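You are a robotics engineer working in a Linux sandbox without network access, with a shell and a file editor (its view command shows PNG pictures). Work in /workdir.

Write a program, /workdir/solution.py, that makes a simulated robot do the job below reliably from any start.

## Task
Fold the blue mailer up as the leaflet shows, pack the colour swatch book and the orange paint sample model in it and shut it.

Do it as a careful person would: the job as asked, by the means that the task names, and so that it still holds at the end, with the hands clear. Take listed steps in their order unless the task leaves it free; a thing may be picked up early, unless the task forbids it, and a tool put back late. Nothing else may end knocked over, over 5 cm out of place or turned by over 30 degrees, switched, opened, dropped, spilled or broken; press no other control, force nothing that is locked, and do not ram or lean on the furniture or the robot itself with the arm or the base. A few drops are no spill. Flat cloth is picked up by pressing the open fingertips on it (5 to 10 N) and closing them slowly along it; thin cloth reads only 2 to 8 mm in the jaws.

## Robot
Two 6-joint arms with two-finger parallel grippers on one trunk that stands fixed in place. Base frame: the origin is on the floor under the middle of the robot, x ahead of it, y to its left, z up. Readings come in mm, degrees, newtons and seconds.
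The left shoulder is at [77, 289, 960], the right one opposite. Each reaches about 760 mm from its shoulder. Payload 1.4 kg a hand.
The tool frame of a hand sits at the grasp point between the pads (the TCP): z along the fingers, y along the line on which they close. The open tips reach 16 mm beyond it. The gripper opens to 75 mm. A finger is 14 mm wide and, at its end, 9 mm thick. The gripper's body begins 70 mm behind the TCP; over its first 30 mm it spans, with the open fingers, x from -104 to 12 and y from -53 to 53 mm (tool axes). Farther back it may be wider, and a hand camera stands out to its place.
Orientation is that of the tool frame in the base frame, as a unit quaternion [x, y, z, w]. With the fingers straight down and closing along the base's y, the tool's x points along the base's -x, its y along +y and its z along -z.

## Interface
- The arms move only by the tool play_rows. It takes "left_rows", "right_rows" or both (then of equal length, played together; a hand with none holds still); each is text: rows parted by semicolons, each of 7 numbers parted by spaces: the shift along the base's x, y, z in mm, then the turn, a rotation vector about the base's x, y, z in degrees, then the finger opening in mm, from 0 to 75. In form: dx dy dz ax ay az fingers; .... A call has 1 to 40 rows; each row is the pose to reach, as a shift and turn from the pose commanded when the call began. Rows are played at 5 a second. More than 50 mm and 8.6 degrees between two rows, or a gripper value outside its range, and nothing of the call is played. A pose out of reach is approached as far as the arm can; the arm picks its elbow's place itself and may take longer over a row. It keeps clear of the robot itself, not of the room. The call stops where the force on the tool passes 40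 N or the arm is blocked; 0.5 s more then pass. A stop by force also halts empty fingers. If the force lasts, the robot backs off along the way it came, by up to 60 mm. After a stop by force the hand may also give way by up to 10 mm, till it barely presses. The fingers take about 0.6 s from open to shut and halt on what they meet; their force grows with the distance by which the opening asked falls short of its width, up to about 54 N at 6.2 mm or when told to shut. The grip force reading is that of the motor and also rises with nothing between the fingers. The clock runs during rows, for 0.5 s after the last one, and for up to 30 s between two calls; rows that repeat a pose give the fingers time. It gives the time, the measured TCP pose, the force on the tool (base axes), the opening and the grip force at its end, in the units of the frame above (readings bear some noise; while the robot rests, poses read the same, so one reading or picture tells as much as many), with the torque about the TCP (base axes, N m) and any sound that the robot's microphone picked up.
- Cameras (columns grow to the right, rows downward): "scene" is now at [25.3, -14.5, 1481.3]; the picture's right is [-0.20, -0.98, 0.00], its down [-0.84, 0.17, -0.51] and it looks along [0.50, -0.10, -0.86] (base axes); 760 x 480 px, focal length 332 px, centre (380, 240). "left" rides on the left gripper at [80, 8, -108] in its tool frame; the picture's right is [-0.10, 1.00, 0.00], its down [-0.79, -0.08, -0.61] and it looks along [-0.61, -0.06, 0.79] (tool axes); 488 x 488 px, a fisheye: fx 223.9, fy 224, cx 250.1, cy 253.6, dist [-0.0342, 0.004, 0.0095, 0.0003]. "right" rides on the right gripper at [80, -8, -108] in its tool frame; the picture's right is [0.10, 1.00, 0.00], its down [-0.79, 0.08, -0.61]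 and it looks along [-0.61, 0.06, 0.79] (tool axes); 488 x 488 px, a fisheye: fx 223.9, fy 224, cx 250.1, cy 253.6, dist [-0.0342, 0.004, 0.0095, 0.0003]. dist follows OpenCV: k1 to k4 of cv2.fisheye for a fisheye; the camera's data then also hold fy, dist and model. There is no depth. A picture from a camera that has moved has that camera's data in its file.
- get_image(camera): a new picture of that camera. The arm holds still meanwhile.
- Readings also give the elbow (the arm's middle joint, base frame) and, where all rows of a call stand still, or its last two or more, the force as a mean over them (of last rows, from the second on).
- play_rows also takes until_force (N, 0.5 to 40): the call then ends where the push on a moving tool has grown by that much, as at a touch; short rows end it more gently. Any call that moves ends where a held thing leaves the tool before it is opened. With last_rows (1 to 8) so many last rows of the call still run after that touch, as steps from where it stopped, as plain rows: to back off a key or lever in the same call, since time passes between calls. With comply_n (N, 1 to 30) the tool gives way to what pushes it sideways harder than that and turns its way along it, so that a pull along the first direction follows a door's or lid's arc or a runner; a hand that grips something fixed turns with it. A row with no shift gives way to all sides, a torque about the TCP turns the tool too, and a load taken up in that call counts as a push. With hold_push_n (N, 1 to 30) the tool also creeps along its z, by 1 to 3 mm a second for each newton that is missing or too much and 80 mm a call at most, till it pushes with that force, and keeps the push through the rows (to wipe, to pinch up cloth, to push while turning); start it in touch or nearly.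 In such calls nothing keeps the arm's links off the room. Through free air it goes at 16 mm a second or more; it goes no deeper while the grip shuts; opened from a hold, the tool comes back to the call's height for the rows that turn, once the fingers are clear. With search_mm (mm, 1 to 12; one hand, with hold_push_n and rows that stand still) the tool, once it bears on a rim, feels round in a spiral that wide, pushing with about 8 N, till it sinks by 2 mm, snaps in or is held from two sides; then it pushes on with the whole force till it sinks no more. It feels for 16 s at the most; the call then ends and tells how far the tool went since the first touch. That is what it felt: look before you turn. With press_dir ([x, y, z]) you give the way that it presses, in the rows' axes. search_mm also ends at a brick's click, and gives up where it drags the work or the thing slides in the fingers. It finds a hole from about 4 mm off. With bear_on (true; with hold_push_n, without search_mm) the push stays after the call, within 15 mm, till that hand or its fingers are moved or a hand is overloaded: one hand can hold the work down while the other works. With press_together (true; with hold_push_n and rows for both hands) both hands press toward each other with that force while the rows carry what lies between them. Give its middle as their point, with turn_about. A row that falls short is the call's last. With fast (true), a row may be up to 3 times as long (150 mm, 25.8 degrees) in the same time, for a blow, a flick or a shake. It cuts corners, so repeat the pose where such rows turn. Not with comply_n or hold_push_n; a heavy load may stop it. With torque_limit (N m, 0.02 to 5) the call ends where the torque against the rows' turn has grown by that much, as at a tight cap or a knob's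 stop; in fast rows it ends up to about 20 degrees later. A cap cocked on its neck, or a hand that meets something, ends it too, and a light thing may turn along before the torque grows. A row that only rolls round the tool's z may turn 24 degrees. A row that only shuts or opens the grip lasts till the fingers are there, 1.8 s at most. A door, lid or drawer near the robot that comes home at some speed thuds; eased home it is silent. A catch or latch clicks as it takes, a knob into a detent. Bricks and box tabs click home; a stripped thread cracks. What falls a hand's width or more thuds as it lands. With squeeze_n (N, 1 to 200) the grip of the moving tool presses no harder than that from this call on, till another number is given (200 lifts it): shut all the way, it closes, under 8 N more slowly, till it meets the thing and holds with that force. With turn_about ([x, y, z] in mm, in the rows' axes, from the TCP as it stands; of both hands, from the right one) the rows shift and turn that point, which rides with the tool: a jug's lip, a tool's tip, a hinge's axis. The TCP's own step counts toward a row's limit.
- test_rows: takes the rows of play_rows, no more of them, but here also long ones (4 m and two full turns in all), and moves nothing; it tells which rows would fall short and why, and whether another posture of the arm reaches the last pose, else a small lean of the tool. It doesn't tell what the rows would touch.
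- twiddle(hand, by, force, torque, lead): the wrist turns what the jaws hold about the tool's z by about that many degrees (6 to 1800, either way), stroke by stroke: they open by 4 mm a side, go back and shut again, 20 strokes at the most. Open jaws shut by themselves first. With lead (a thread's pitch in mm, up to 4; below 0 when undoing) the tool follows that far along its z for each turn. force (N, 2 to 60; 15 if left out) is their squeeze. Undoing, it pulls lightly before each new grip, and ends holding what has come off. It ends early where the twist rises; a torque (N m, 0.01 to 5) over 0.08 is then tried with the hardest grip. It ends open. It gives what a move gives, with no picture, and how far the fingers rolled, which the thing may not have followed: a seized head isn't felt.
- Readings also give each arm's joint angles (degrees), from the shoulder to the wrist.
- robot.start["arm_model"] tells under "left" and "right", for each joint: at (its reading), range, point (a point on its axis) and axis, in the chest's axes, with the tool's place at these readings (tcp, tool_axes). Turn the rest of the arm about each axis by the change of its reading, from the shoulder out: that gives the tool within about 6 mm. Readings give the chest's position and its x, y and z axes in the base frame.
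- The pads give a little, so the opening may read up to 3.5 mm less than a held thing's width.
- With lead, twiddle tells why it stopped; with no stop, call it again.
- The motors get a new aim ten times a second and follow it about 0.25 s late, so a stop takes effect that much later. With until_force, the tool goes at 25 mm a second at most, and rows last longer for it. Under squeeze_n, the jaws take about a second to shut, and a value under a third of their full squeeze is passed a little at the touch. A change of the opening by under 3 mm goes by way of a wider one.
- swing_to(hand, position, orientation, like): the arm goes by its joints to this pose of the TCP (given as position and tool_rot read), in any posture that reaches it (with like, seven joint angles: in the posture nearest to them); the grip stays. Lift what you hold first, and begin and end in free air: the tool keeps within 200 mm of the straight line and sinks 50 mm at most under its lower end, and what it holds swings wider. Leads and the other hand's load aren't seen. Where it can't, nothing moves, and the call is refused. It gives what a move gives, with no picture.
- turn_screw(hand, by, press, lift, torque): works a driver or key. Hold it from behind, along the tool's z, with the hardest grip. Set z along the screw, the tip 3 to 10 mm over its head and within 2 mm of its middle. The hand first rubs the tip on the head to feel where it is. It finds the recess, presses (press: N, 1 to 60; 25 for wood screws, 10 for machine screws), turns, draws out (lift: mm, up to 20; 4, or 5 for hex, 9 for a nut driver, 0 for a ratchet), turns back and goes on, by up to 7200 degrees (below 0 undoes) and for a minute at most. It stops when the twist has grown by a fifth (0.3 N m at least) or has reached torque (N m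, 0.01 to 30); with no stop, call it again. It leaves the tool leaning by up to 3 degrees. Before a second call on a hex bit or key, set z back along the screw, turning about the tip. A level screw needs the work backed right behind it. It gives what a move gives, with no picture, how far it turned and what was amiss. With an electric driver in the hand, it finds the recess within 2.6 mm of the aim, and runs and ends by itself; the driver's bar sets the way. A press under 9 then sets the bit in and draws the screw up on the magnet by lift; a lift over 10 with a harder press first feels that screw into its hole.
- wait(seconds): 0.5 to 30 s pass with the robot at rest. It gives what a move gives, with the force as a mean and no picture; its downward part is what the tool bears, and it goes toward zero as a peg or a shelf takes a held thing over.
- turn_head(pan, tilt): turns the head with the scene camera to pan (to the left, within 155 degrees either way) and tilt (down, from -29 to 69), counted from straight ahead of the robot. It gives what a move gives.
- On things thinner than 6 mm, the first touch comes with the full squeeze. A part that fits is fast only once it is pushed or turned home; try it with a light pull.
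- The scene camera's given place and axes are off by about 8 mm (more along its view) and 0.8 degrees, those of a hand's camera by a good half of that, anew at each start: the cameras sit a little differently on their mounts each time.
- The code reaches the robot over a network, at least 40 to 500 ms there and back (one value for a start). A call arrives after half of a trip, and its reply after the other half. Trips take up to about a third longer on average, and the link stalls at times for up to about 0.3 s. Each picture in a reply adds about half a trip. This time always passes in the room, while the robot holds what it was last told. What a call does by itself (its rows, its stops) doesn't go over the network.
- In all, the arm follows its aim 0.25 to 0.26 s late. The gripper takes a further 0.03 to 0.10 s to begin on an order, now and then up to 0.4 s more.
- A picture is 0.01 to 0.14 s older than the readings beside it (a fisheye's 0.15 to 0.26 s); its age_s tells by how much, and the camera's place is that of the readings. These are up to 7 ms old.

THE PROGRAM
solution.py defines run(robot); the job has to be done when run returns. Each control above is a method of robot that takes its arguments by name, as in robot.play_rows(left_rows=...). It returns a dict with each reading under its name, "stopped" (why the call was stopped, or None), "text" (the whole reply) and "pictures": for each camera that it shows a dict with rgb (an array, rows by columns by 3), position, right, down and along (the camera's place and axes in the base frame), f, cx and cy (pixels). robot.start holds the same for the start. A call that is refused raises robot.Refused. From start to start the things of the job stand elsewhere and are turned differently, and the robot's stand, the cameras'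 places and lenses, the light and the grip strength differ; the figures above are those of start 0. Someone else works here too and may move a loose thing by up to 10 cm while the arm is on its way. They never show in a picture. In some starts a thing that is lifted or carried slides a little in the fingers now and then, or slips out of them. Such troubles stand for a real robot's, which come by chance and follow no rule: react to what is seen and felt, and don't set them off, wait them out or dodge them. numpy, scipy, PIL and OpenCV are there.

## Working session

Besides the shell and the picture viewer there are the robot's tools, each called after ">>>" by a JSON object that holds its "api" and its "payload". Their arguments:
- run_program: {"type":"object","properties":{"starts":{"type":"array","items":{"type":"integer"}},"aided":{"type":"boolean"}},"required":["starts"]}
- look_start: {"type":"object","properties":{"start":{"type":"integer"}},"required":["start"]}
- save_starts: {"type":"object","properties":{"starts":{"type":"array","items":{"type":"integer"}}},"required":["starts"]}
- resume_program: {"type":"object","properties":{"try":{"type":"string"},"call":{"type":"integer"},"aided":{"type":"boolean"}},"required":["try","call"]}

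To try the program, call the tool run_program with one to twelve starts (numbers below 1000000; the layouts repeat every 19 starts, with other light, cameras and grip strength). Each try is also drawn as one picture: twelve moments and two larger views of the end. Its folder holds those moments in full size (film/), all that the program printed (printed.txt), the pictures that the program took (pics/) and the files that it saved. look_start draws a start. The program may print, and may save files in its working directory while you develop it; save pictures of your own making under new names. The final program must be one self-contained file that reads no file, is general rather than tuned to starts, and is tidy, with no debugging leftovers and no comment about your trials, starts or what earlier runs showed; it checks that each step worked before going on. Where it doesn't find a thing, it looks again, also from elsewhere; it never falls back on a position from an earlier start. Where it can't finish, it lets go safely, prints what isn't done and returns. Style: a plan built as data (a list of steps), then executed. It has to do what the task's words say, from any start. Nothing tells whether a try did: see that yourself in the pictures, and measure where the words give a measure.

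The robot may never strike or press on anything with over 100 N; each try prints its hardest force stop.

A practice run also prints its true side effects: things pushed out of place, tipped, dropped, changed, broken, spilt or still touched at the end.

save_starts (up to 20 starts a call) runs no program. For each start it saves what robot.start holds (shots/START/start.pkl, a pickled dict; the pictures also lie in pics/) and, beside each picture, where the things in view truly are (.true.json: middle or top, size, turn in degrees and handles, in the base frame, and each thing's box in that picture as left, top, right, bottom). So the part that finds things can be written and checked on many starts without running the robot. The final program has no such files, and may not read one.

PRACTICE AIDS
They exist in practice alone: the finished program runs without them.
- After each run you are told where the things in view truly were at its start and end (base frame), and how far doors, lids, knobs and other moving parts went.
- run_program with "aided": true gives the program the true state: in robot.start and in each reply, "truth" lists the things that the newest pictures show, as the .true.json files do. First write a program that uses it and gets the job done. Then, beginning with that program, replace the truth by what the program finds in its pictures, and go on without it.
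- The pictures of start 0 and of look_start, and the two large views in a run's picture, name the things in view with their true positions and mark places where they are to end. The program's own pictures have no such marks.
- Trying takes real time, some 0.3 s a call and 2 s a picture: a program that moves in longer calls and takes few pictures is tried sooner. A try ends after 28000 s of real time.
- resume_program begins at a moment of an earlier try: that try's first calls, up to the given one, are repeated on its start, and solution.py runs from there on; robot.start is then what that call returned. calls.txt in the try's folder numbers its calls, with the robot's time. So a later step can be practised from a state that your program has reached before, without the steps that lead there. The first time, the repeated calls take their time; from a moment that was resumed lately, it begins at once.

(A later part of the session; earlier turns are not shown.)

```bash
cd /workdir; cat geo.py
```

```text
import itertools
from contextlib import suppress
from typing import NamedTuple

import cv2
import numpy as np
from scipy.ndimage import map_coordinates
from scipy.optimize import least_squares
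from scipy.sparse import coo_matrix
from scipy.sparse.csgraph import dijkstra
from scipy.spatial.transform import Rotation

# ---------------------------------------------------------------- geometry (mm, degrees, newtons)

X, Y, Z = np.eye(3)
RAD = np.pi / 180


def vec(*values):
    return np.array(values, float)


def cos(degrees):
    return np.cos(degrees * RAD)


def sin(degrees):
    return np.sin(degrees * RAD)


def unit(v):
    return v / (np.linalg.norm(v, axis=-1, keepdims=True) + 1e-12)


def wrap(degrees):
    return (degrees + 180) % 360 - 180


def spin(rotation_vector):
    """The matrix of a rotation vector given in degrees."""
    return Rotation.from_rotvec(np.asarray(rotation_vector) * RAD).as_matrix()


def rotvec(matrix):
    return Rotation.from_matrix(matrix).as_rotvec() / RAD


def frame(axes, origin):
    matrix = np.eye(4)
    matrix[:3, :3], matrix[:3, 3] = axes, origin
    return matrix


def into(matrix, points):
    """Points of a frame, in the coordinates of its parent."""
    return np.asarray(points, float) @ matrix[:3, :3].T + matrix[:3, 3]


def out_of(matrix, points):
    return (points - matrix[:3, 3]) @ matrix[:3, :3]


def steps(start, end, *sizes):
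    """Even steps from start (left out) to end."""
    return np.linspace(start, end, int(np.max(abs(end - start) / vec(*sizes))) + 2)[1:]


def inside(points, polygon):
    a, b = polygon, np.roll(polygon, -1, 0)
    x, y = points[:, :1], points[:, 1:2]
    cut = a[:, 0] + (y - a[:, 1]) * (b[:, 0] - a[:, 0]) / (b[:, 1] - a[:, 1] + 1e-12)
    return (((a[:, 1] > y) != (b[:, 1] > y)) & (x < cut)).sum(1) % 2 == 1


def polygon_distance(points, polygon):
    """Distance of points in space from a polygon that lies in the plane z = 0."""
    edge, offset = np.roll(polygon, -1, 0) - polygon, points[:, None, :2] - polygon
    share = np.clip((offset * edge).sum(-1) / (edge * edge).sum(-1), 0, 1)
    beside = np.linalg.norm(offset - share[..., None] * edge, axis=-1).min(1)
    return np.hypot(np.where(inside(points, polygon), 0, beside), points[:, 2])


# ---------------------------------------------------------------- the arms
# A hand's pose is the point between its fingertips and its tool axes.

LEFT, RIGHT = HANDS = 'left', 'right'
SIGN = {LEFT: 1, RIGHT: -1}
OTHER = {LEFT: RIGHT, RIGHT: LEFT}
TIP = 16
DOWN = np.diag([-1., 1, -1])
WRIST = vec(-44, 0, -182.3)
UPPER_ARM, FOREARM, WRIST_LINK, ELBOW_BEND = 264, 252.24, 74, 13.77
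JOINT_RANGE = vec([-148, 173], [-88, 118], [2, 175], [-88, 88], [2, 178], [-118, 118])
JOINT_STIFFNESS = vec(80, 80, 80, 10, 10, 10) * 1000 * RAD ** 2  # N mm per square degree
STAND_FRONT, STAND_TOP = 155, 880


def arm_root(hand):
    return vec(60, 300 * SIGN[hand], 960)


def arm_links(hand, q):
    """Shoulder, elbow, forearm's end and wrist of an arm with the joint angles q."""
    heading = -SIGN[hand] * q[..., 0]
    out = np.stack([cos(heading), sin(heading), 0 * heading], -1)
    points = [arm_root(hand) + 20 * out]
    for length, pitch in ((UPPER_ARM, q[..., 1]), (FOREARM, q[..., 1] + q[..., 2] - ELBOW_BEND),
                          (WRIST_LINK, q[..., 1:4].sum(-1))):
        points.append(points[-1] + length * (sin(pitch)[..., None] * out + cos(pitch)[..., None] * Z))
    return points


def hand_pose(hand, q):
    s = SIGN[hand]
    axes = Rotation.from_euler('ZYX', [-s * q[0], q[1:4].sum() - 180, s * (q[4] - 90)], degrees=True).as_matrix()
    axes = axes @ spin(Z * s * q[5]) @ DOWN
    return arm_links(hand, q)[-1] - axes @ WRIST, axes


def solve_joints(hand, tip, axes):
    """Joint angles for poses, and the room (about in degrees) that they leave to the arm's limits."""
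    s, wrist = SIGN[hand], tip + axes @ WRIST
    reach = wrist - arm_root(hand)
    heading = np.arctan2(reach[..., 1], reach[..., 0])
    c, n, m = np.cos(heading)[..., None], np.sin(heading)[..., None], axes @ DOWN
    ahead, across = c * m[..., 0, :] + n * m[..., 1, :], c * m[..., 1, :] - n * m[..., 0, :]
    pitch = np.arctan2(ahead[..., 2], m[..., 2, 2]) + np.pi
    r = np.hypot(reach[..., 0], reach[..., 1]) - 20 - WRIST_LINK * np.sin(pitch)
    z = reach[..., 2] - WRIST_LINK * np.cos(pitch)
    stretch = (r * r + z * z - UPPER_ARM ** 2 - FOREARM ** 2) / (2 * UPPER_ARM * FOREARM)
    bend = np.arccos(np.clip(stretch, -1, 1))
    shoulder = np.arctan2(r, z) - np.arctan2(FOREARM * np.sin(bend), UPPER_ARM + FOREARM * np.cos(bend))
    elbow = bend + ELBOW_BEND * RAD
    q = np.stack([-s * heading, shoulder, elbow, pitch - shoulder - elbow,
                  np.pi / 2 - s * np.arcsin(np.clip(across[..., 2], -1, 1)),
                  s * np.arctan2(across[..., 0], across[..., 1])], -1) / RAD
    room = np.minimum(q - JOINT_RANGE[:, 0], JOINT_RANGE[:, 1] - q).min(-1)
    room = np.minimum(room, .7 * (q[..., 2] - 32) - 200 * np.maximum(stretch - 1, 0))
    for point, radius in ((wrist, 58), (arm_links(hand, q)[2], 58),
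                          (tip + axes @ vec(80, 0, -136), 40), (tip + axes @ vec(-90, 0, -101), 55)):
        gap = np.hypot(np.maximum(point[..., 0] - STAND_FRONT, 0), np.maximum(point[..., 2] - STAND_TOP, 0))
        room = np.minimum(room, (gap - radius) / 2.5)
    return q, room


def jacobian(hand, q, offset):
    """Shift of a point of the tool, and its turn, for a degree of each joint."""
    tip, axes = hand_pose(hand, q)
    moved = [hand_pose(hand, q + step) for step in .01 * np.eye(6)]
    return 100 * np.array([np.r_[t + a @ offset - tip - axes @ offset, rotvec(a @ axes.T)] for t, a in moved]).T


def lattice(spans, pitch):
    return vec(*itertools.product(*[np.linspace(a, b, int(np.ceil(abs(b - a) / pitch)) + 1) for a, b in spans]))


def finger_points(gap, pitch=4):
    """Points of both fingers, in the tool's axes from between the tips."""
    slices = []
    for side, back in itertools.product((1, -1), np.arange(0, 86, pitch)):
        thickness = np.interp(back, [0, 27, 58, 86], [2.5, 7.3, 20, 16])
        width = np.interp(back, [0, 56, 86], [6.6, 45, 60])
        slices.append(lattice([(-width, 6.9), (side * gap / 2, side * (gap / 2 + thickness)), (-back, -back)], pitch))
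    return np.concatenate(slices)


HAND_BODY = np.concatenate([lattice(part, 28) for part in (  # the gripper's body, the wrist and the camera
    [(-104, 12), (-53, 53), (-86, -116)], [(-80, -8), (-36, 36), (-140, -220)], [(30, 104), (-22, 22), (-116, -150)])])


def tool_axes(along, closing):
    along = unit(along)
    closing = unit(closing - along * (along @ closing))
    return np.c_[np.cross(closing, along), closing, along]


def leaning(toward, tilt, closing=None):
    """Fingers down, the hand leaning toward an azimuth; closing is the azimuth of its y axis when upright."""
    closing = toward if closing is None else closing
    return spin(tilt * vec(-sin(toward), cos(toward), 0)) @ spin(Z * (closing - 90)) @ DOWN


class Way(NamedTuple):
    """A pose of a hand, as a rule in the mailer's frame."""
    at: np.ndarray
    axes: np.ndarray
    gap: float = 0    # the opening of the fingers
    press: float = 0  # the force with which it bears down
    pad: int = 0      # 0: `at` lies between the fingertips; +1 or -1: at the tip on that side of the tool's y

    def but(self, shift=(0, 0, 0), back=0, **changes):
        return self._replace(at=self.at + shift - back * self.axes[:, 2], **changes)

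    @property
    def tip(self):
        return self.at - self.axes[:, 1] * self.pad * self.gap / 2

    def on(self, side):
        """The pose, worked out for the mailer's left side, for either side."""
        flip = vec(SIGN[side], 1, 1)
        return self._replace(at=self.at * flip, axes=self.axes * flip[:, None] * vec(1, SIGN[side], 1),
                             pad=self.pad * SIGN[side])


# ---------------------------------------------------------------- the mailer
# Its frame lies in the middle of the base: x to the right, y toward the lid, z up from the card's middle plane.

CARD = 2.5


class Panel(NamedTuple):
    parent: str
    crease: np.ndarray   # a point of the crease, in the flat blank
    outward: np.ndarray  # the direction from the crease into the panel
    outline: np.ndarray


def mailer_panels():
    def both(*half):
        return np.r_[vec(*half), vec(*half)[::-1] * (-1, 1)]

    panels = {
        'base': Panel('', 0 * X, 0 * X, both((88.3, -51.5), (88.3, 51.5))),
        'front': Panel('base', -51.5 * Y, -Y, both((.1, -102), (7, -105), (10, -112.3), (85, -112.3), (85, -51.5))),
        'back': Panel('base', 51.5 * Y, Y, both((85, 51.5), (85, 112.4))),
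        'lid': Panel('back', 112.4 * Y, Y, both((77, 112.4), (77, 212))),
        'flap': Panel('lid', 212 * Y, Y, both((72, 212), (72, 252), (67, 264), (55, 269)))}
    ear = vec((85, 54), (127, 54), (131, 58), (131, 96), (105, 109), (85, 112))
    for side in HANDS:
        for name, parent, crease, outline in (
                ('front ear', 'front', 85, ear * (1, -1)),
                ('back ear', 'back', 85, ear),
                ('outer', 'base', 88.3, vec((88.3, -52), (149.4, -52), (149.4, 52), (88.3, 52))),
                ('top', side + ' outer', 149.4, vec((149.4, -49), (156.3, -48.5), (156.3, 48.5), (149.4, 49))),
                ('inner', side + ' top', 156.3, vec((156.3, -48.5), (213.5, -45.5), (213.5, -11), (216.5, -9),
                                                    (216.5, 9), (213.5, 11), (213.5, 45.5), (156.3, 48.5))),
                ('wing', 'lid', 77, vec((77, 113.5), (85, 114.5), (97, 120), (113, 135), (128, 160), (128, 189),
                                        (77, 208)))):
            s = -SIGN[side]
            panels[f'{side} {name}'] = Panel(parent, s * crease * X, s * X, outline * (s, 1))
    return panels


PANELS = mailer_panels()
CREASES = list(PANELS)[1:]


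def panel_frames(angles):
    """For each panel, the frame that takes the flat blank to where that panel stands."""
    frames = {'base': np.eye(4)}
    for name in CREASES:
        panel = PANELS[name]
        axes = spin(np.cross(panel.outward, Z) * angles.get(name, 0))
        frames[name] = frames[panel.parent] @ frame(axes, panel.crease - axes @ panel.crease)
    return frames


def card_distance(points, frames):
    return np.min([polygon_distance(out_of(matrix, points), PANELS[name].outline) for name, matrix in frames.items()], 0)


def touching(frames, name, point, axes):
    """The pose in which shut fingers just touch the outer face of a panel, their tip at a point of the blank."""
    matrix = frames[name]
    tip = into(matrix, vec(*point, 0))
    fingers = out_of(matrix, SHUT_FINGERS @ axes.T + tip)
    depth = fingers[inside(fingers, PANELS[name].outline), 2].max(initial=2)
    return Way(tip - matrix[:3, 2] * (depth + CARD / 2), axes)


SHUT_FINGERS = finger_points(0)


class Hinge:
    """Poses of a hand that points at a crease, with its fingers closing across the card."""

    def __init__(self, name, along, slant=0, flip=1, angles=None):
        panel = PANELS[name]
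        parent = panel_frames(angles or {})[panel.parent] if panel.parent != 'base' else np.eye(4)
        line = np.abs(np.cross(panel.outward, Z))
        self.name, self.along, self.slant, self.flip, self.angles = name, along, slant, flip, angles or {}
        self.origin = into(parent, panel.crease + along * line)
        self.out, self.up, self.line = (parent[:3, :3] @ v for v in (panel.outward, Z, line))
        self.width = np.sort((panel.outline - panel.crease[:2]) @ panel.outward[:2])[-4 if 'inner' in name else -1]
        self.corner = 6.7 * abs(sin(slant))  # how far the corner of a slanted fingertip leads its middle

    def __eq__(self, other):
        return all(getattr(self, key) == getattr(other, key) for key in ('name', 'along', 'slant', 'flip'))

    def at(self, angles):
        """The same hold, with the creases at other angles."""
        return Hinge(self.name, self.along, self.slant, self.flip, angles)

    def depth(self, radius):
        """How far fingers that pinch at this radius have to draw back to be free of the panel."""
        if self.name == 'lid':  # the fingers come in over the flap's corner or over a wing
            return ((72 if abs(self.slant) < 50 else 120) + 10 - abs(self.along)) / sin(abs(self.slant))
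        return (self.width - radius) / cos(self.slant)

    def way(self, out, up, angle, gap, press=0, pad=0):
        """pad +1 places the finger on the side of the panel's inner face, -1 the other one."""
        radial, normal = cos(angle) * self.out + sin(angle) * self.up, cos(angle) * self.up - sin(angle) * self.out
        axes = tool_axes(-cos(self.slant) * radial - sin(self.slant) * self.line, self.flip * normal)
        return Way(self.origin + out * self.out + up * self.up, axes, gap, press, self.flip * pad)

    def grip(self, angle, radius, gap=0, press=0):
        return self.way(radius * cos(angle), radius * sin(angle), angle, gap, press)
```

```bash
cd /workdir; cat eye.py
```

```text
from geo import *

# ---------------------------------------------------------------- pictures


class View:
    """A picture with its lens. A camera is a frame with x to the right, y down and z along the view."""

    def __init__(self, name, picture):
        self.name = name
        self.given = frame(np.c_[picture['right'], picture['down'], picture['along']], picture['position'])
        self.focal, self.centre = vec(picture['f'], picture.get('fy', picture['f'])), vec(picture['cx'], picture['cy'])
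        self.dist = picture.get('dist')
        rgb = picture['rgb'].astype(np.float32)
        light = rgb.sum(2)
        table = (light > np.percentile(light, 70)) & (abs(rgb[..., 2] - rgb[..., 0]) < .1 * light)
        self.rgb = rgb / np.median(rgb[table] if table.sum() > 1000 else rgb[light > np.percentile(light, 70)], 0)
        self.light, self.blue = self.rgb.mean(2), self.rgb[..., 2] - self.rgb[..., 0]

    def project(self, camera, points):
        local = out_of(camera, points)
        if self.dist is None:
            return self.centre + self.focal * local[..., :2] / np.maximum(local[..., 2:], 1)
        radius = np.hypot(local[..., 0], local[..., 1]) + 1e-9
        angle = np.arctan2(radius, local[..., 2])
        return self.centre + self.focal * local[..., :2] * (angle * self.stretch(angle) / radius)[..., None]

    def stretch(self, angle):
        return np.polyval([*self.dist[::-1], 1], angle ** 2)

    def rays(self, camera, pixels):
        flat = (pixels - self.centre) / self.focal
        if self.dist is None:
            return unit(np.c_[flat, np.ones(len(flat))]) @ camera[:3, :3].T
        angle = bent = np.linalg.norm(flat, axis=1)
        for _ in range(8):
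            angle = bent / self.stretch(np.minimum(angle, 1.4))
        return np.c_[unit(flat) * np.sin(angle)[:, None], np.cos(angle)] @ camera[:3, :3].T

    def on_plane(self, camera, pixels, height):
        rays = self.rays(camera, pixels)
        return camera[:3, 3] + rays * ((height - camera[2, 3]) / np.minimum(rays[:, 2], -1e-3))[:, None]

    def holds(self, pixels, border=4):
        return ((pixels > border) & (pixels < vec(*self.light.shape[::-1]) - 1 - border)).all(-1)


def sample(image, pixels):
    return map_coordinates(image, [pixels[..., 1], pixels[..., 0]], order=1)


def nudged(camera, change):
    return camera @ frame(spin(change[3:]), change[:3])


def peak_offset(before, peak, after):
    return np.clip(.5 * (before - after) / np.minimum(before - 2 * peak + after, -1e-6), -.5, .5)


def find_mount(view, nominal, gap):
    """Where a hand's camera truly sits on its gripper, from the outline of the fingers in its picture."""
    points, directions = [], []
    for side in (1, -1):
        corners = vec((-44.9, 0, -56), (-6.6, 0, 0), (6.9, 0, 0), (6.9, 2.52, 0), (6.9, 7.28, -27.2), (6.9, 20.2, -58.3))
        corners = (corners + gap / 2 * Y) * (1, side, 1)
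        for a, b, count in zip(corners, corners[1:], (14, 3, 1, 10, 12)):
            points += [a + (b - a) * share for share in (np.arange(count) + .7) / (count + .4)]
            directions += [side * unit(b - a)] * count
    points, directions, change = np.array(points), np.array(directions), np.zeros(6)
    for reach in (16, 10, 5, 3, 2):
        pixels = view.project(nudged(nominal, change), points)
        along = view.project(nudged(nominal, change), points + .3 * directions) - pixels
        normal = unit(np.c_[along[:, 1], -along[:, 0]])
        offsets = np.arange(-reach - 2, reach + 2.01, .5)
        light = sample(view.light, pixels[:, None] + offsets[:, None] * normal[:, None]) + .04
        dark = np.median(sample(view.light, pixels - 3 * normal)) + .04
        rise = light[:, 6:-2] + light[:, 5:-3] - light[:, 3:-5] - light[:, 2:-6]
        rise *= (light[:, :-8] < 1.7 * dark) & (light[:, 8:] > 1.35 * light[:, :-8])
        rows, best = np.arange(len(points)), rise[:, 1:-1].argmax(1) + 1
        found = rise[rows, best] > .4 * dark
        shift = offsets[4:-4][best] + .5 * peak_offset(*(rise[rows, best + k] for k in (-1, 0, 1)))
        edge = pixels + normal * shift[:, None]

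        def misfit(x):
            return np.r_[2 * ((view.project(nudged(nominal, x), points) - edge) * normal).sum(1)[found],
                         x[:3] / 4, x[3:] / .46]

        change = least_squares(misfit, change, loss='soft_l1', f_scale=max(1, reach / 4)).x
    return change, (abs(misfit(change)[:-6]) < 1.5).sum() / len(points)


# ---------------------------------------------------------------- the mailer's edges in a picture

def rim_table():
    """Points along the outlines: panel, place, outward normal and the panel across a crease (or -1)."""
    rows = []
    for index, panel in enumerate(PANELS.values()):
        a, b = panel.outline, np.roll(panel.outline, -1, 0)
        sense = np.sign(np.sum(a[:, 0] * b[:, 1] - a[:, 1] * b[:, 0]))
        for start, edge in zip(a, b - a):
            length = np.linalg.norm(edge)
            normal = sense * vec(edge[1], -edge[0]) / length
            for run in np.linspace(3, length - 3, int(length / 4)) if length > 8 else ():
                point = start + edge * run / length
                across = [k for k, other in enumerate(PANELS.values())
                          if k != index and inside((point + normal)[None], other.outline)[0]]
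                rows.append([index, *point, *normal, (across + [-1])[0]])
    return np.array(rows)


def carried_by(name):
    return [] if name == 'base' else carried_by(PANELS[name].parent) + [name]


RIM = rim_table()
MOVES_WITH = np.array([[crease in carried_by(name) for crease in CREASES] for name in PANELS])


def ray_hits(origin, rays, frames):
    """The distance along each ray to each panel."""
    hits = []
    for matrix, panel in zip(frames, PANELS.values()):
        start, local = out_of(matrix, origin), rays @ matrix[:3, :3]
        run = -start[2] / np.where(abs(local[:, 2]) < 1e-9, 1e-9, local[:, 2])
        hits.append(np.where((run > 0) & inside(start[:2] + local[:, :2] * run[:, None], panel.outline), run, np.inf))
    return np.array(hits)


class Edges(NamedTuple):
    panel: np.ndarray
    point: np.ndarray
    outward: np.ndarray
    along: np.ndarray
    plain: np.ndarray  # whether something other than blue card lies beyond the edge


def visible_edges(camera, frames):
    panel, across, eye = RIM[:, 0].astype(int), RIM[:, 5].astype(int), camera[:3, 3]
    matrix = frames[panel]
    normal, outward = matrix[:, :3, 2], np.einsum('nij,nj->ni', matrix[:, :3, :2], RIM[:, 3:5])
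    point = np.einsum('nij,nj->ni', matrix[:, :3, :2], RIM[:, 1:3]) + matrix[:, :3, 3]
    sight = unit(eye - point)
    facing = (sight * normal).sum(1)
    point = point + CARD / 2 * normal * np.sign(facing)[:, None]
    bent = (frames[across][:, :3, 2] * normal).sum(1) < .9
    shown = np.flatnonzero((abs(facing) > .12) & ((across < 0) | bent) & (sight @ camera[:3, 2] < -.3))

    def behind(targets):
        hits = ray_hits(eye, unit(targets - eye), frames)
        hits[panel[shown], np.arange(len(shown))] = np.inf
        return hits.min(0) - np.linalg.norm(point[shown] - eye, axis=1)

    shown = shown[behind(point[shown] - 2 * outward[shown]) > -3]
    depth = behind(point[shown] + 3 * outward[shown] / np.maximum(abs(facing[shown]), .4)[:, None])
    cut = (across[shown] < 0) & ((sight * outward).sum(1)[shown] > .25)
    keep = depth > np.where(across[shown] < 0, 8, -6)
    plain, shown = (np.isinf(depth) | cut)[keep], shown[keep]
    return Edges(panel[shown], point[shown], outward[shown], np.cross(normal, outward)[shown], plain)


def trace_edges(view, camera, edges, reach):
    """Looks across each edge: its normal in the picture, how far off it is, whether it's found or at least in view."""
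    pixels = view.project(camera, edges.point)
    along = unit(view.project(camera, edges.point + .5 * edges.along) - pixels)
    normal = np.c_[along[:, 1], -along[:, 0]]
    normal *= np.sign((normal * (view.project(camera, edges.point + .5 * edges.outward) - pixels)).sum(1))[:, None]
    offsets = np.arange(-reach - 3, reach + 3.01, .5)
    grid = pixels[:, None, None] + offsets[:, None, None] * normal[:, None, None] + \
        vec(-2, 0, 2)[:, None] * along[:, None, None]
    blue, light = sample(view.blue, grid).mean(2), sample(view.light, grid).mean(2)
    card = blue > .3 * (light + .05)
    dark = (blue < .2 * (light + .05)) & (light < .33)
    fall = (blue[:, 4:-8] + blue[:, 5:-7] - blue[:, 7:-5] - blue[:, 8:-4]) / 2
    fall /= np.maximum(blue[:, 2:-10], blue[:, 10:-2]) + .04
    fall = np.where(edges.plain[:, None], fall * ~dark[:, 12:], 2.5 * abs(fall) * (card[:, 12:] & card[:, 8:-4]))
    fall *= card[:, :-12] & card[:, 2:-10]
    offsets, rows, last = offsets[6:-6], np.arange(len(pixels)), fall.shape[1] - 2
    best = np.clip((np.minimum(fall, .6) + .1 * fall - .15 * abs(offsets) / reach).argmax(1), 1, last)
    for _ in range(3):
        best = np.clip(best - 1 + np.argmax([fall[rows, best + k] for k in (-1, 0, 1)], 0), 1, last)
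    before, peak, after = (fall[rows, best + k] for k in (-1, 0, 1))
    middle = dark.shape[1] // 2
    in_view = view.holds(pixels) & ~dark[:, middle - 6:middle + 7].any(1)
    found = (peak > .22) & (peak >= before) & (peak >= after)
    return normal, offsets[best] + .5 * peak_offset(before, peak, after), found, in_view


# ---------------------------------------------------------------- what is believed

class Belief:
    """A Kalman filter over the mailer's place and creases and the errors of the scene camera and the arms."""
    PLACE, HEIGHT, SCENE = [0, 1, 3], 2, np.arange(21, 27)
    CREASE = {name: 4 + k for k, name in enumerate(CREASES)}
    JOINTS = {LEFT: np.arange(27, 33), RIGHT: np.arange(33, 39)}
    POSTURE = {LEFT: np.arange(39, 45), RIGHT: np.arange(45, 51)}  # the part that holds near one posture only
    POSTURE_SPREAD = vec(.35, .35, .4, .5, .45, .45)

    def __init__(self, table_height):
        self.mean, self.cov, self.mount, self.nominal = np.zeros(51), np.eye(51), {}, {}
        self.assume(self.HEIGHT, table_height + CARD / 2, 1)
        self.assume(self.SCENE, 0, vec(6, 6, 10, .8, .8, .8))
        for hand in HANDS:
            self.assume(self.JOINTS[hand], 0, vec(1, 1.5, 1.5, 2.5, 2.5, 2.5))
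            self.assume(self.POSTURE[hand], 0, self.POSTURE_SPREAD)

    def assume(self, index, value, spread):
        self.mean[index] = value
        self.cov[index, :] = 0
        self.cov[:, index] = 0
        self.cov[index, index] = np.square(spread)

    def doubt(self, index, spread):
        self.cov[index, index] += np.square(spread)

    def observe(self, rows, misses, spread):
        gain = self.cov @ rows.T @ np.linalg.inv(rows @ self.cov @ rows.T + spread ** 2 * np.eye(len(rows)))
        self.mean, self.cov = self.mean + gain @ misses, self.cov - gain @ rows @ self.cov

    @property
    def place(self):
        return self.mean[self.PLACE]

    @property
    def pose(self):
        return frame(spin(Z * self.mean[3]), self.mean[:3])

    @property
    def angles(self):
        return dict(zip(CREASES, self.mean[4:21]))

    def frames(self):
        return {name: self.pose @ matrix for name, matrix in panel_frames(self.angles).items()}

    def offsets(self, hand):
        return self.mean[self.JOINTS[hand]] + self.mean[self.POSTURE[hand]]

    def camera(self, view):
        """The true frame of a picture's camera, and its shift and turn for a change of each belief."""
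        motion = np.zeros((6, len(self.mean)))
        if view.name not in HANDS:
            camera = nudged(view.given, self.mean[self.SCENE])
            motion[:, self.SCENE] = np.kron(np.eye(2), camera[:3, :3])
            return camera, motion
        hand, read = view.name, view.given @ np.linalg.inv(self.nominal[view.name])
        q = solve_joints(hand, read[:3, 3], read[:3, :3])[0] + self.offsets(hand)
        motion[:, self.JOINTS[hand]] = motion[:, self.POSTURE[hand]] = jacobian(hand, q, self.mount[hand][:3, 3])
        tip, axes = hand_pose(hand, q)
        return frame(axes, tip) @ self.mount[hand], motion

    def measure(self, view, reach):
        """The visible edges, how they shift in the picture with each belief, and what the picture shows of them."""
        (camera, motion), frames = self.camera(view), self.frames()
        edges = visible_edges(camera, np.array(list(frames.values())))
        normal, miss, found, in_view = trace_edges(view, camera, edges, reach)
        pixels = view.project(camera, edges.point)
        slope = np.stack([((view.project(camera, edges.point + .1 * v) - pixels) * normal).sum(1) * 10
                          for v in np.eye(3)], 1)
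        rows = -np.c_[slope, np.cross(edges.point - camera[:3, 3], slope) * RAD] @ motion
        rows[:, :3], rows[:, 3] = slope, np.cross(edges.point - self.mean[:3], slope)[:, 2] * RAD
        for k, name in enumerate(CREASES):
            axis = frames[name][:3, :3] @ np.cross(PANELS[name].outward, Z)
            lever = edges.point - into(frames[name], PANELS[name].crease)
            rows[:, 4 + k] = np.cross(lever, slope) @ axis * RAD * MOVES_WITH[edges.panel, k]
        return edges, rows, miss, found, in_view

    def fit(self, view, reaches=(24, 16, 10, 6, 4, 3, 2.5)):
        """Takes in a picture. Gives the share of the plain edges in view that lie where they are now believed to."""
        if view.name in HANDS:
            self.assume(self.POSTURE[view.name], 0, self.POSTURE_SPREAD)
        prior, information = self.mean.copy(), np.linalg.inv(self.cov)
        for reach in reaches:
            edges, rows, miss, found, in_view = self.measure(view, reach if view.name in HANDS else .6 * reach + .5)
            change = np.zeros(len(prior))
            for scale in reach / vec(1, 2, 3, 4, 4):
                weight = found * np.where(edges.plain, 1, .4) / (1 + ((miss - rows @ change) / scale) ** 2)
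                weight /= max(1.5, reach / 2) ** 2
                total = information + rows.T * weight @ rows
                change = np.linalg.solve(total, rows.T * weight @ miss + information @ (prior - self.mean))
            self.mean = self.mean + change
        self.cov = np.linalg.inv(total)
        telling = in_view & edges.plain
        return (found & telling & (abs(miss) < 1.5)).sum() / max(telling.sum(), 20)
```

```bash
cd /workdir; cat act.py; cat dev.py; cat solution.py
```

```text
from eye import *

# ---------------------------------------------------------------- moving the robot

TABLE = 740
ROW_SHIFT, ROW_TURN = 44, 8.2


class Trouble(Exception):
    """A step went otherwise than it should."""


class Aim(NamedTuple):
    """A commanded pose in the base frame."""
    tip: np.ndarray
    axes: np.ndarray
    gap: float

    @property
    def tcp(self):
        return self.tip - TIP * self.axes[:, 2]


def between(start, ends, shift, turn):
    """Rows that lead through the aims in steps of at most so many millimetres and degrees."""
    rows = []
    for end in ends:
        swing = rotvec(end.axes @ start.axes.T)
        count = int(max(np.linalg.norm(end.tip - start.tip) / shift, np.linalg.norm(swing) / turn)) + 1
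        rows += [Aim(start.tip + share * (end.tip - start.tip), spin(share * swing) @ start.axes,
                     start.gap + share * (end.gap - start.gap)) for share in np.arange(1, count + 1) / count]
        start = end
    return rows


def within_reach(hand, aim):
    """The aim, leaned and shifted as little as it takes for the arm to reach it."""
    probes = np.r_[np.zeros((1, 6)), np.eye(6)]
    for _ in range(14):
        room = solve_joints(hand, aim.tip + probes[:, :3], spin(probes[:, 3:]) @ aim.axes)[1]
        if room[0] >= 1:
            return aim
        slope = room[1:] - room[0]
        change = np.clip(slope * (1.3 - room[0]) / (slope @ slope + 1e-6), -4, 4)
        aim = Aim(aim.tip + change[:3], spin(change[3:]) @ aim.axes, aim.gap)
    raise Trouble(f'a pose is out of the {hand} arm\'s reach')


class Rig:
    """The robot, moved by poses in the mailer's frame."""

    def __init__(self, robot):
        self.robot, self.reading, self.belief = robot, robot.start, Belief(TABLE)
        self.aims = {hand: self.read(hand) for hand in HANDS}
        self.lag = {hand: np.zeros(6) for hand in HANDS}
        self.holder = self.held_way = self.held_error = None  # the hand that the mailer goes with, and its pose on it
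        self.mount_fits, self.heard = {hand: [] for hand in HANDS}, ''
        self.loads = {}  # points of a carried thing, in the axes of its hand
        self.adrift = set()  # the hands whose commanded pose is known only roughly
        for hand in HANDS:
            view, aim = View(hand, robot.start['pictures'][hand]), self.aims[hand]
            self.belief.nominal[hand] = self.belief.mount[hand] = np.linalg.inv(frame(aim.axes, aim.tip)) @ view.given

    def call(self, control, **arguments):
        try:
            reply = getattr(self.robot, control)(**arguments)
        except self.robot.Refused as refusal:
            raise Trouble(f'{control} was refused: {refusal}') from refusal
        self.heard += str(reply.get('heard', ''))
        if 'left_position' in reply:
            self.reading = reply
        return reply

    def wait(self, seconds):
        self.call('wait', seconds=seconds)

    def read(self, hand):
        axes = Rotation.from_quat(self.reading[hand + '_tool_rot']).as_matrix()
        return Aim(self.reading[hand + '_position'] + TIP * axes[:, 2], axes, min(max(self.opening(hand), 0), 75))

    def opening(self, hand):
        return self.reading[hand + '_opening']

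    def joints(self, hand, aim=None):
        return solve_joints(hand, *(aim or self.read(hand))[:2])[0]

    def true_frame(self, hand):
        tip, axes = hand_pose(hand, self.joints(hand) + self.belief.offsets(hand))
        return frame(axes, tip)

    def where(self, hand):
        """The pose that a hand has, in the mailer's frame."""
        local = np.linalg.inv(self.belief.pose) @ self.true_frame(hand)
        return Way(local[:3, 3], local[:3, :3], self.aims[hand].gap)

    def local(self, way):
        """A pose in the base frame, in the mailer's frame."""
        return way._replace(at=out_of(self.belief.pose, way.at), axes=self.belief.pose[:3, :3].T @ way.axes)

    def view(self, camera):
        view = View(camera, self.call('get_image', camera=camera)['pictures'][camera])
        if camera in HANDS and len(self.mount_fits[camera]) < 4 and self.opening(camera) > 35:
            change, share = find_mount(view, self.belief.nominal[camera], self.opening(camera))
            if share > .85:
                self.mount_fits[camera].append(change)
                self.belief.mount[camera] = nudged(self.belief.nominal[camera], np.mean(self.mount_fits[camera], 0))
        return view

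    def command(self, hand, way, pose=None):
        """The joint angles to command for a pose, given that the joints read wrong and give under a load."""
        pose = self.belief.pose if pose is None else pose
        q, room = solve_joints(hand, into(pose, way.tip), pose[:3, :3] @ way.axes)
        if room < -14:
            raise Trouble(f'a pose is out of the {hand} arm\'s reach')
        if way.press:
            q = q - way.press * jacobian(hand, q, Y * way.pad * way.gap / 2)[2] / JOINT_STIFFNESS
        return q - self.belief.offsets(hand)

    def aim(self, hand, way, pose=None):
        return Aim(*hand_pose(hand, self.command(hand, way, pose)), way.gap)

    def play(self, hand, aims, shift=36, turn=ROW_TURN, **options):
        rows = [within_reach(hand, row) for row in between(self.aims[hand], aims, shift, turn)]
        while rows:
            start, rows = self.aims[hand], between(self.aims[hand], rows, ROW_SHIFT + .1, ROW_TURN + .1)
            text = ';'.join(' '.join(f'{v:.2f}' for v in (*(row.tcp - start.tcp), *rotvec(row.axes @ start.axes.T),
                                                          np.clip(row.gap, 0, 75))) for row in rows[:40])
            reply = self.call('play_rows', **{hand + '_rows': text}, **options)
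            short = next((reply[key] for key in reply if 'out of reach' in key), None)
            cut = reply['stopped'] or short
            last = min(int(cut.split('row ')[1].split()[0]) if cut else 40, len(rows), 40) - 1
            if reply['stopped']:  # a stop resets the commanded poses of both hands
                other, pressing, rows = OTHER[hand], self.aims[OTHER[hand]], rows[last:]
                self.aims = {hand: self.read(hand)._replace(gap=rows[0].gap), other: self.read(other)._replace(gap=pressing.gap)}
                self.adrift.update(HANDS)
                if 'left the tool' not in cut:
                    raise Trouble(cut)
                if other == self.holder:
                    self.play(other, [pressing])
            elif short:
                self.aims[hand] = self.read(hand)._replace(gap=rows[last].gap)
                self.adrift.add(hand)
                raise Trouble(f'the {hand} arm fell short in {short}')
            else:
                self.aims[hand], rows = rows[last], rows[last + 1:]

    def regain(self, hand):
        """Makes sure of the commanded pose, by commanding outright the one that the hand has."""
        if hand in self.adrift:
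            self.aims[hand] = self.read(hand)._replace(gap=self.aims[hand].gap)
            self.call('swing_to', hand=hand, position=self.aims[hand].tcp.tolist(),
                      orientation=Rotation.from_matrix(self.aims[hand].axes).as_quat().tolist(),
                      like=list(self.reading[hand + '_joint angles']))
            self.adrift.discard(hand)

    def go(self, hand, *ways, steady=False, **pace):
        """Goes through poses. With steady, it keeps making up for what the joints gave way when last eased."""
        self.lag[hand] = self.lag[hand] * steady
        self.play(hand, [Aim(*hand_pose(hand, self.command(hand, way) + self.lag[hand]), way.gap) for way in ways], **pace)

    def ease(self, hand, *ways, keep=.85):
        """Goes pose by pose, each time making up for what the soft joints gave way at the last one."""
        for way in ways:
            self.track()
            lag = keep * (self.joints(hand, self.aims[hand]) - self.joints(hand))
            self.lag[hand] = lag * min(1, 9 / max(abs(lag).max(), 1e-6))
            self.go(hand, way, steady=True, shift=14, turn=6)

    def held_place(self):
        """Where the mailer is, going by the holding hand alone."""
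        held = self.true_frame(self.holder)
        turn = held[:3, :3] @ self.held_way.axes.T
        yaw = np.arctan2(turn[1, 0] - turn[0, 1], turn[0, 0] + turn[1, 1]) / RAD
        return vec(*(held[:3, 3] - spin(Z * yaw) @ self.held_way.tip)[:2], yaw)

    def track(self):
        """Lets the believed mailer go along with the hand that holds it."""
        if self.holder:
            place = self.held_place()
            self.belief.mean[Belief.PLACE] = place + spin(Z * place[2]) @ self.held_error

    def anchor(self):
        if self.holder:
            place = self.held_place()
            error = self.belief.place - place
            self.held_error = spin(-Z * place[2]) @ vec(*error[:2], wrap(error[2]))

    def clearance(self, hand, path, gap, frames):
        """For each pose on a path of joint angles, the room between the hand and the card, the table and the other hand."""
        hull = np.r_[finger_points(max(gap, self.opening(hand)), 12), HAND_BODY, self.loads.get(hand, HAND_BODY[:0])]
        points = np.array([hull @ axes.T + tip for tip, axes in (hand_pose(hand, q + self.belief.offsets(hand)) for q in path)])
        others = into(self.true_frame(OTHER[hand]), vec((0, 0, 0), (-30, 0, -60), (-44, 0, -120), (-44, 0, -180), (70, 0, -130)))
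        rooms = (card_distance(points.reshape(-1, 3), frames).reshape(len(path), -1), points[..., 2] - TABLE - 25,
                 np.linalg.norm(points[:, :, None] - others, axis=3).min(2) - 70)
        return np.min(rooms, (0, 2))

    def travel(self, hand, way, pose=None):
        """Goes through free air by the joints, rising on the way as far as it takes to clear the mailer."""
        self.regain(hand)
        start, end, frames = self.joints(hand, self.aims[hand]), self.command(hand, way, pose), self.belief.frames()
        gap, count, routes = max(way.gap, self.aims[hand].gap), int(abs(end - start).max() / 6) + 2, []
        ends, at_ends = vec(*[hand_pose(hand, q)[0] for q in (start, end)]), self.clearance(hand, [start, end], gap, frames)
        for rise, inward in itertools.product((0, 50, 110, 180, 250), (0, 60, 140)):
            def raised(q, share):
                tip, axes = hand_pose(hand, q)
                return solve_joints(hand, tip + share * (rise * Z + inward * unit((arm_root(hand) - tip) * (1, 1, 0))), axes)

            shares = np.linspace(0, 1, int(np.hypot(rise, inward) / 35) + 2)[1:-1]
            path, room = zip(*[raised(start, share) for share in shares],
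                             *[raised(start + share * (end - start), 1) for share in np.linspace(0, 1, count + 1)],
                             *[raised(end, share) for share in shares[::-1]])
            if min(room) > min(2, room[0] - 1 if rise + inward == 0 else 2) - 4:
                away = np.linalg.norm(vec(*[hand_pose(hand, q)[0] for q in path])[:, None] - ends, axis=2)
                wanted = np.minimum((at_ends - 4 + .15 * away).min(1), 22)
                routes.append(((self.clearance(hand, path, gap, frames) - wanted).min(), path))
                if routes[-1][0] > 0:
                    break
        if not routes:
            raise Trouble(f'the {hand} arm has no way there')
        score, path = max(routes, key=lambda route: route[0])
        self.tight(score)
        path = [*path, end]
        gaps = np.linspace(self.aims[hand].gap, way.gap, len(path))
        self.play(hand, [Aim(*hand_pose(hand, q), g) for q, g in zip(path, gaps)], shift=ROW_SHIFT)

    def park(self, hand):
        tip = vec(270, 400 * SIGN[hand], 930)
        self.regain(hand)
        if np.linalg.norm(self.aims[hand].tip - tip) > 45:
            self.travel(hand, Way(tip, spin(Z * 25 * SIGN[hand]) @ DOWN, self.aims[hand].gap), np.eye(4))

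    def touch_down(self, hand, way):
        """Sets both fingertips on the card, and learns from that how high they truly are."""
        way = way._replace(at=way.tip, pad=0)
        self.ease(hand, way.but(5 * Z))
        self.go(hand, way, *[way.but(press=8)] * 3, steady=True, shift=6)
        q, rows, misses = self.joints(hand) + self.belief.offsets(hand), np.zeros((2, len(self.belief.mean))), []
        tip, axes = hand_pose(hand, q)
        for row, pad in zip(rows, (1, -1)):
            offset = Y * pad * way.gap / 2
            row[Belief.JOINTS[hand]] = row[Belief.POSTURE[hand]] = jacobian(hand, q, offset)[2]
            row[Belief.HEIGHT] = -1
            misses.append(into(self.belief.pose, way.tip + way.axes @ offset)[2] - (tip + axes @ offset)[2])
        self.belief.observe(rows, np.clip(misses, -5, 5), .6)
        return misses
"""development hooks: truth, logging, dry runs"""
import glob, copy, os, re, sys, pickle, contextlib, traceback, json
from job import *
np.set_printoptions(precision=1, suppress=True, linewidth=200)
TRUE = {'front': 'front wall', 'back': 'back wall', 'lid': 'lid', 'flap': 'tuck flap'}
SHORT = {'front': 'F', 'back': 'B', 'lid': 'lid', 'flap': 'fl'}
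for s in HANDS:
    for a, b, c in (('front ear', 'front ear', 'fe'), ('back ear', 'back ear', 'be'), ('outer', 'outer wall', 'o'), ('top', 'wall top', 't'), ('inner', 'inner wall', 'i'), ('wing', 'lid wing', 'w')):
        TRUE[f'{s} {a}'] = f'{s} {b}'; SHORT[f'{s} {a}'] = s[0] + c
LAY={0:((473,72,-33),(483,-290),(714,-79),238),1:((414,288,150),(344,-154),(650,-18),212),2:((333,200,-67),(428,-204),(657,-66),209),3:((411,312,-73),(467,-37),(689,52),234),4:((452,178,-66),(565,-257),(734,-140),292),5:((428,197,-106),(488,-260),(702,-92),234),6:((481,114,-77),(439,-228),(740,8),330),7:((377,293,-120),(530,-124),(724,-44),228),8:((421,258,-178),(321,-143),(689,-2),202),9:((462,254,-53),(515,-42),(730,40),234),10:((439,159,-115),(492,-192),(702,-120),244),11:((512,85,43),(438,-191),(756,-76),273),12:((490,245,-73),(508,-141),(766,65),340),13:((310,294,-123),(444,-134),(666,17),190),14:((427,276,-70),(468,-93),(724,100),292),15:((366,271,-47),(305,0),(586,8),177),16:((379,108,-80),(571,-200),(695,-162),292),17:((429,126,138),(391,-288),(650,-120),190),18:((461,132,-63),(504,-222),(740,-56),324)}
def ints(v): return ' '.join('%.0f' % x for x in v)
import act
_wr=act.within_reach; NUDGED={}
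def wr(hand,aim):
    out=_wr(hand,aim); d=np.linalg.norm(rotvec(out.axes@aim.axes.T))+np.linalg.norm(out.tip-aim.tip)
    if d>3:
        w=[t.name+':%d'%t.lineno for t in traceback.extract_stack() if t.filename.endswith('job.py')][-2:]; k=' '.join(w); NUDGED[k]=max(NUDGED.get(k,0),round(d))
    return out
act.within_reach=wr
class Hooks:
    oracle = True
    def __init__(s, robot):
        s.dry = getattr(robot, 'dry', False) is True; s.truth = {}; s.log = []; s.n = 0; s.looks = []
        s.heed(robot.start); s.marks = {}; s.resumed = None
        if not s.dry and robot.start['t'] > 5:
            best = []
            for f in sorted(glob.glob(f'/workdir/runs/*_start{start_number()}/marks2.pkl')):
                best += [(abs(m['reading']['t'] - robot.start['t']) + sum(abs(np.array(m['reading'][h + '_position']) - robot.start[h + '_position']).sum() for h in HANDS), f, m) for m in pickle.load(open(f, 'rb')).values()]
            e, f, m = min(best, key=lambda b: b[0]); print('resumed', f, m['step'], m['n'], 'off', round(e, 1))
            s.__dict__.update({k: v for k, v in m.items() if k != 'truth'}); s.robot, s.reading, s.resumed = robot, robot.start, m['step']
            s.truth = {**m['truth'], **s.truth}; return
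        super().__init__(robot)
        if s.oracle and s.truth: s.tell()
    def tight(s, score):
        if score < -3: NUDGED['tight ' + [t.name+':%d'%t.lineno for t in traceback.extract_stack() if t.filename.endswith(('job.py','solution.py'))][-1]] = round(score)
    def command(s, hand, way, pose=None): return super().command(hand, way._replace(press=0) if s.dry else way, pose)
    def heed(s, r):
        for t in r.get('truth') or []: s.truth[t['name'].replace('blue mailer ', '')] = t
    def call(s, control, **k):
        r = super().call(control, **k); s.n += 1; s.heed(r)
        s.log.append((control, k, {a: b for a, b in r.items() if a != 'pictures'}))
        for l in r.get('text', '').split('\n'):
            if re.search('click|sound|heard|thud|crack|microph', l): print(s.n, 'SOUND', l[:100])
        if r.get('stopped') and 'left the tool' not in r['stopped']: print(s.n, 'STOP', r['stopped'][:75])
        return r
    def true_state(s):
        m = s.truth['blue mailer']; return vec(*m['centre'][:2], m['yaw']), {k: s.truth[v]['now'] for k, v in TRUE.items() if v in s.truth}
    def tell(s):
        p, a = s.true_state(); b = s.belief; b.assume(Belief.PLACE, p, vec(.4, .4, .35)); b.assume(Belief.HEIGHT, 741.25, .1)
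        for k, v in a.items(): b.assume(Belief.CREASE[k], v, .6)
    def look(s, camera):
        s.track()
        if s.dry: s.n += 1; s.robot.r['t'] += 2; return 1
        v = s.view(camera); b = s.belief
        s.looks.append(dict(n=s.n, cam=camera, pic=s.last_pic, mean=b.mean.copy(), cov=b.cov.copy(), mount=dict(b.mount), nominal=b.nominal, truth=dict(s.truth), reading={k: x for k, x in s.reading.items() if k not in ('pictures', 'truth', 'text')}))
        s.tell(); old = s.where(camera).at if camera in HANDS else 0; sh = b.fit(v)
        if sh < .6 or camera in HANDS and abs(s.where(camera).at - old).max() > 7: print(s.n, 'look', camera, '%.2f' % sh, (s.where(camera).at - old) if camera in HANDS else '')
        s.anchor(); return sh
    def view(s, camera):
        get = s.robot.get_image
        class R:
            def __getattr__(_, n): return getattr(real, n)
            def get_image(_, **k): r = get(**k); s.last_pic = r['pictures'][camera]; return r
        real = s.robot; s.robot = R()
        try: return super().view(camera)
        finally: s.robot = real
    def crowding(s, P):
        _, tr, lf, ed = LAY[start_number() % 19]; T = panel_frames(s.belief.angles)
        pts = lambda names: np.concatenate([into(T[n], np.c_[PANELS[n].outline, 0 * PANELS[n].outline[:, 0]]) for n in names])
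        Rm = Rotation.from_euler('z', P[:, 2:], degrees=True).as_matrix()[:, None, :2, :2]; W = lambda p: (Rm @ p[None, :, :2, None])[..., 0] + P[:, None, :2]
        a = pts(PANELS); low = W(a[a[:, 2] < 30]); b = W(pts(['base'])); a = W(a); up = lambda v: np.maximum(v, 0)
        return up(a[..., 0].max(1) - lf[0] + 10) + up(165 - a[..., 0].min(1)) + up(ed + 5 - b[..., 0].min(1)) + up(112 - abs(low - tr).max(2).min(1))
    def find_item(s, name, hand=None):
        if hand and not s.dry: s.look(hand)
        t = s.truth[{'book': 'colour swatch book', 'model': 'orange paint sample model'}[name]]; return vec(*t['centre']), t['yaw']
    said = {}
    def note(s, tag, hand=None):
        if s.dry: return print(' ', tag) if tag.startswith('station') and os.environ.get('V') else None
        if tag.startswith('station'): return
        out = f'{s.n} {tag}'
        if hand:
            f = s.belief.pose[:3, :3].T @ s.reading.get(hand + '_mean force', s.reading[hand + '_force'])
            out += f' {hand[0]}[{ints(s.where(hand).at)}] F[{ints(f)}] op{s.opening(hand):.0f}'
        if 'blue mailer' in s.truth:
            p, a = s.true_state(); d = s.belief.pose[:2, :2].T @ (p[:2] - s.belief.place[:2]); m = s.truth['blue mailer']
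            out += f' err[{ints(d)} y{wrap(p[2] - s.belief.place[2]):.0f}]' + (f' z{m["centre"][2] - 741:.0f} t{m["tilt"]}' if m['tilt'] or m['centre'][2] > 743 else '')
            ch = {k: v for k, v in a.items() if abs(v - s.said.get(k, 0)) > 2.5 or tag.isupper() and abs(v) > 2.5}; s.said = {**s.said, **ch}
            out += ' | ' + ' '.join(f'{SHORT[k]}={v:.0f}' for k, v in ch.items())
            if tag in ('END', 'SET', '== book', '== model'):
                for n in ('colour swatch book', 'orange paint sample model'):
                    t = s.truth[n]; out += f' {n[:3]}[{ints(out_of(place_frame(p), vec(*t["centre"])))} y{wrap(t["yaw"] - p[2]):.0f} t{t.get("tilt")}]'
        print(out)
    def mark(s, step):
        if s.dry: return
        s.wait(.5); m = copy.deepcopy({k: v for k, v in s.__dict__.items() if k not in ('robot', 'log', 'looks', 'marks', 'last_pic', 'resumed', 'reading')})
        s.marks[s.n] = dict(m, step=step, reading={k: v for k, v in s.reading.items() if k not in ('pictures', 'truth', 'text')})
    def save(s):
        pickle.dump(s.marks, open('marks2.pkl', 'wb')); print('marks', ' '.join(f'{m["step"]}:{n}' for n, m in s.marks.items()).replace('left ', 'l').replace('right ', 'r'))
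        pickle.dump(s.log, open('log.pkl', 'wb')); pickle.dump(s.looks, open('looks.pkl', 'wb'))
def start_number(): return int(os.environ.get('ST') or re.findall(r'start(\d+)', os.getcwd())[-1])
def main(robot, cls, fs):
    j = type('Dev', (Hooks, cls), {})(robot); f = fs[start_number()] if isinstance(fs, dict) else fs
    NUDGED.clear()
    if j.dry: f(j); return print('  nudged',NUDGED) if NUDGED else None
    with open('log.txt', 'w', buffering=1) as o, contextlib.redirect_stdout(o):
        try: f(j)
        except BaseException as e:
            print('FAILED', repr(e)[:200], [f'{t.name}:{t.lineno}' for t in traceback.extract_tb(e.__traceback__)[1:]])
            try: j.note('END'); j.view('scene')
            except BaseException: pass
        finally:
            print('t', j.reading['t'], NUDGED); j.save()
            if not os.environ.get('SEE'): robot.turn_head(pan=150, tilt=-25)
import sys; sys.path.insert(0,'/workdir')
from dev import *
def survey(j):
    j.park(LEFT); j.look('scene'); j.travel(RIGHT,Way(vec(400,0,860),leaning(221,15,131),75),np.eye(4)); j.look(RIGHT); j.park(RIGHT)
PLAN=[('front',Job.fold_front,(),{'front':(60,120)}),('back',Job.fold_back,(),{'back':(38,100)}),('set back',Job.set_back,(),{'back':(70,115)})]
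for s in (LEFT,RIGHT):
    PLAN+=[(f'{s} {e} ear',Job.fold_ear,(s,e),{f'{s} {e} ear':(72 if s==LEFT else 76,100)}) for e in ('back','front')]+[(s+' raise',Job.raise_side,(s,),{s+' outer':(27,100)}),(s+' side',Job.roll_side,(s,),{s+' outer':(80,100),s+' inner':(75,105)})]
PLAN+=[('book',Job.pack,('book',),{}),('model',Job.pack,('model',),{})]+[(s+' wing',Job.fold_wing,(s,),{s+' wing':(75,115)}) for s in (RIGHT,LEFT)]
PLAN+=[('flap',Job.fold_flap,(),{'flap':(38,130)}),('tuck',Job.tuck,(),{'flap':(75,130),'lid':(62,100)})]
LAST='tuck'; HOW={62:'A',67:'A',66:'A',63:'G',61:'G',58:'G'}
def variant(n): return {'lean':(-2.5,-4.5,-1,-3.5) if n%2 else (-3.5,-2,-4.5,-1),'wing':155 if n%4 else 147,'r':27 if n%3 else 32,'how':HOW.get(n,'B'),'soft':{'B':0,'A':42,'G':33}[HOW.get(n,'B')]}
def whole(j):
    n=start_number(); VARIANT.update(variant(n))
    plan=PLAN; names=[p[0] for p in plan]
    if j.resumed: j.look('scene'); j.note('RESUMED')
    else: survey(j)
    for name,f,args,want in plan[names.index(j.resumed or 'front'):names.index(LAST)+1]:
        j.mark(name)
        for k in range(1 if name=='tuck' else 2):
            try: f(j,*args)
            except Trouble as e:
                if j.dry: raise
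                print('TROUBLE',name,str(e)[:90],[f'{t.name}:{t.lineno}' for t in traceback.extract_tb(e.__traceback__)[1:3]]); j.view('scene'); j.back_off(); j.look('scene'); j.note('AFTER')
                if not want: continue
            if j.dry: break
            if name in('tuck','shut'): j.wait(10)
            j.look('scene'); a=j.true_state()[1]; j.note(name.upper() if name in('right side','tuck','shut') else '== '+name)
            if all(lo<=a[n]<=hi for n,(lo,hi) in want.items()): break
        else:
            if 'wing' not in name and 'ear' not in name: raise Trouble('gave up '+name)
    j.mark((names+['end'])[names.index(LAST)+1])
    if j.holder: j.park(j.let_go())
    j.wait(30); j.view('scene') if not j.dry else 0; j.note('END')
def run(robot): main(robot,Job,whole)
```

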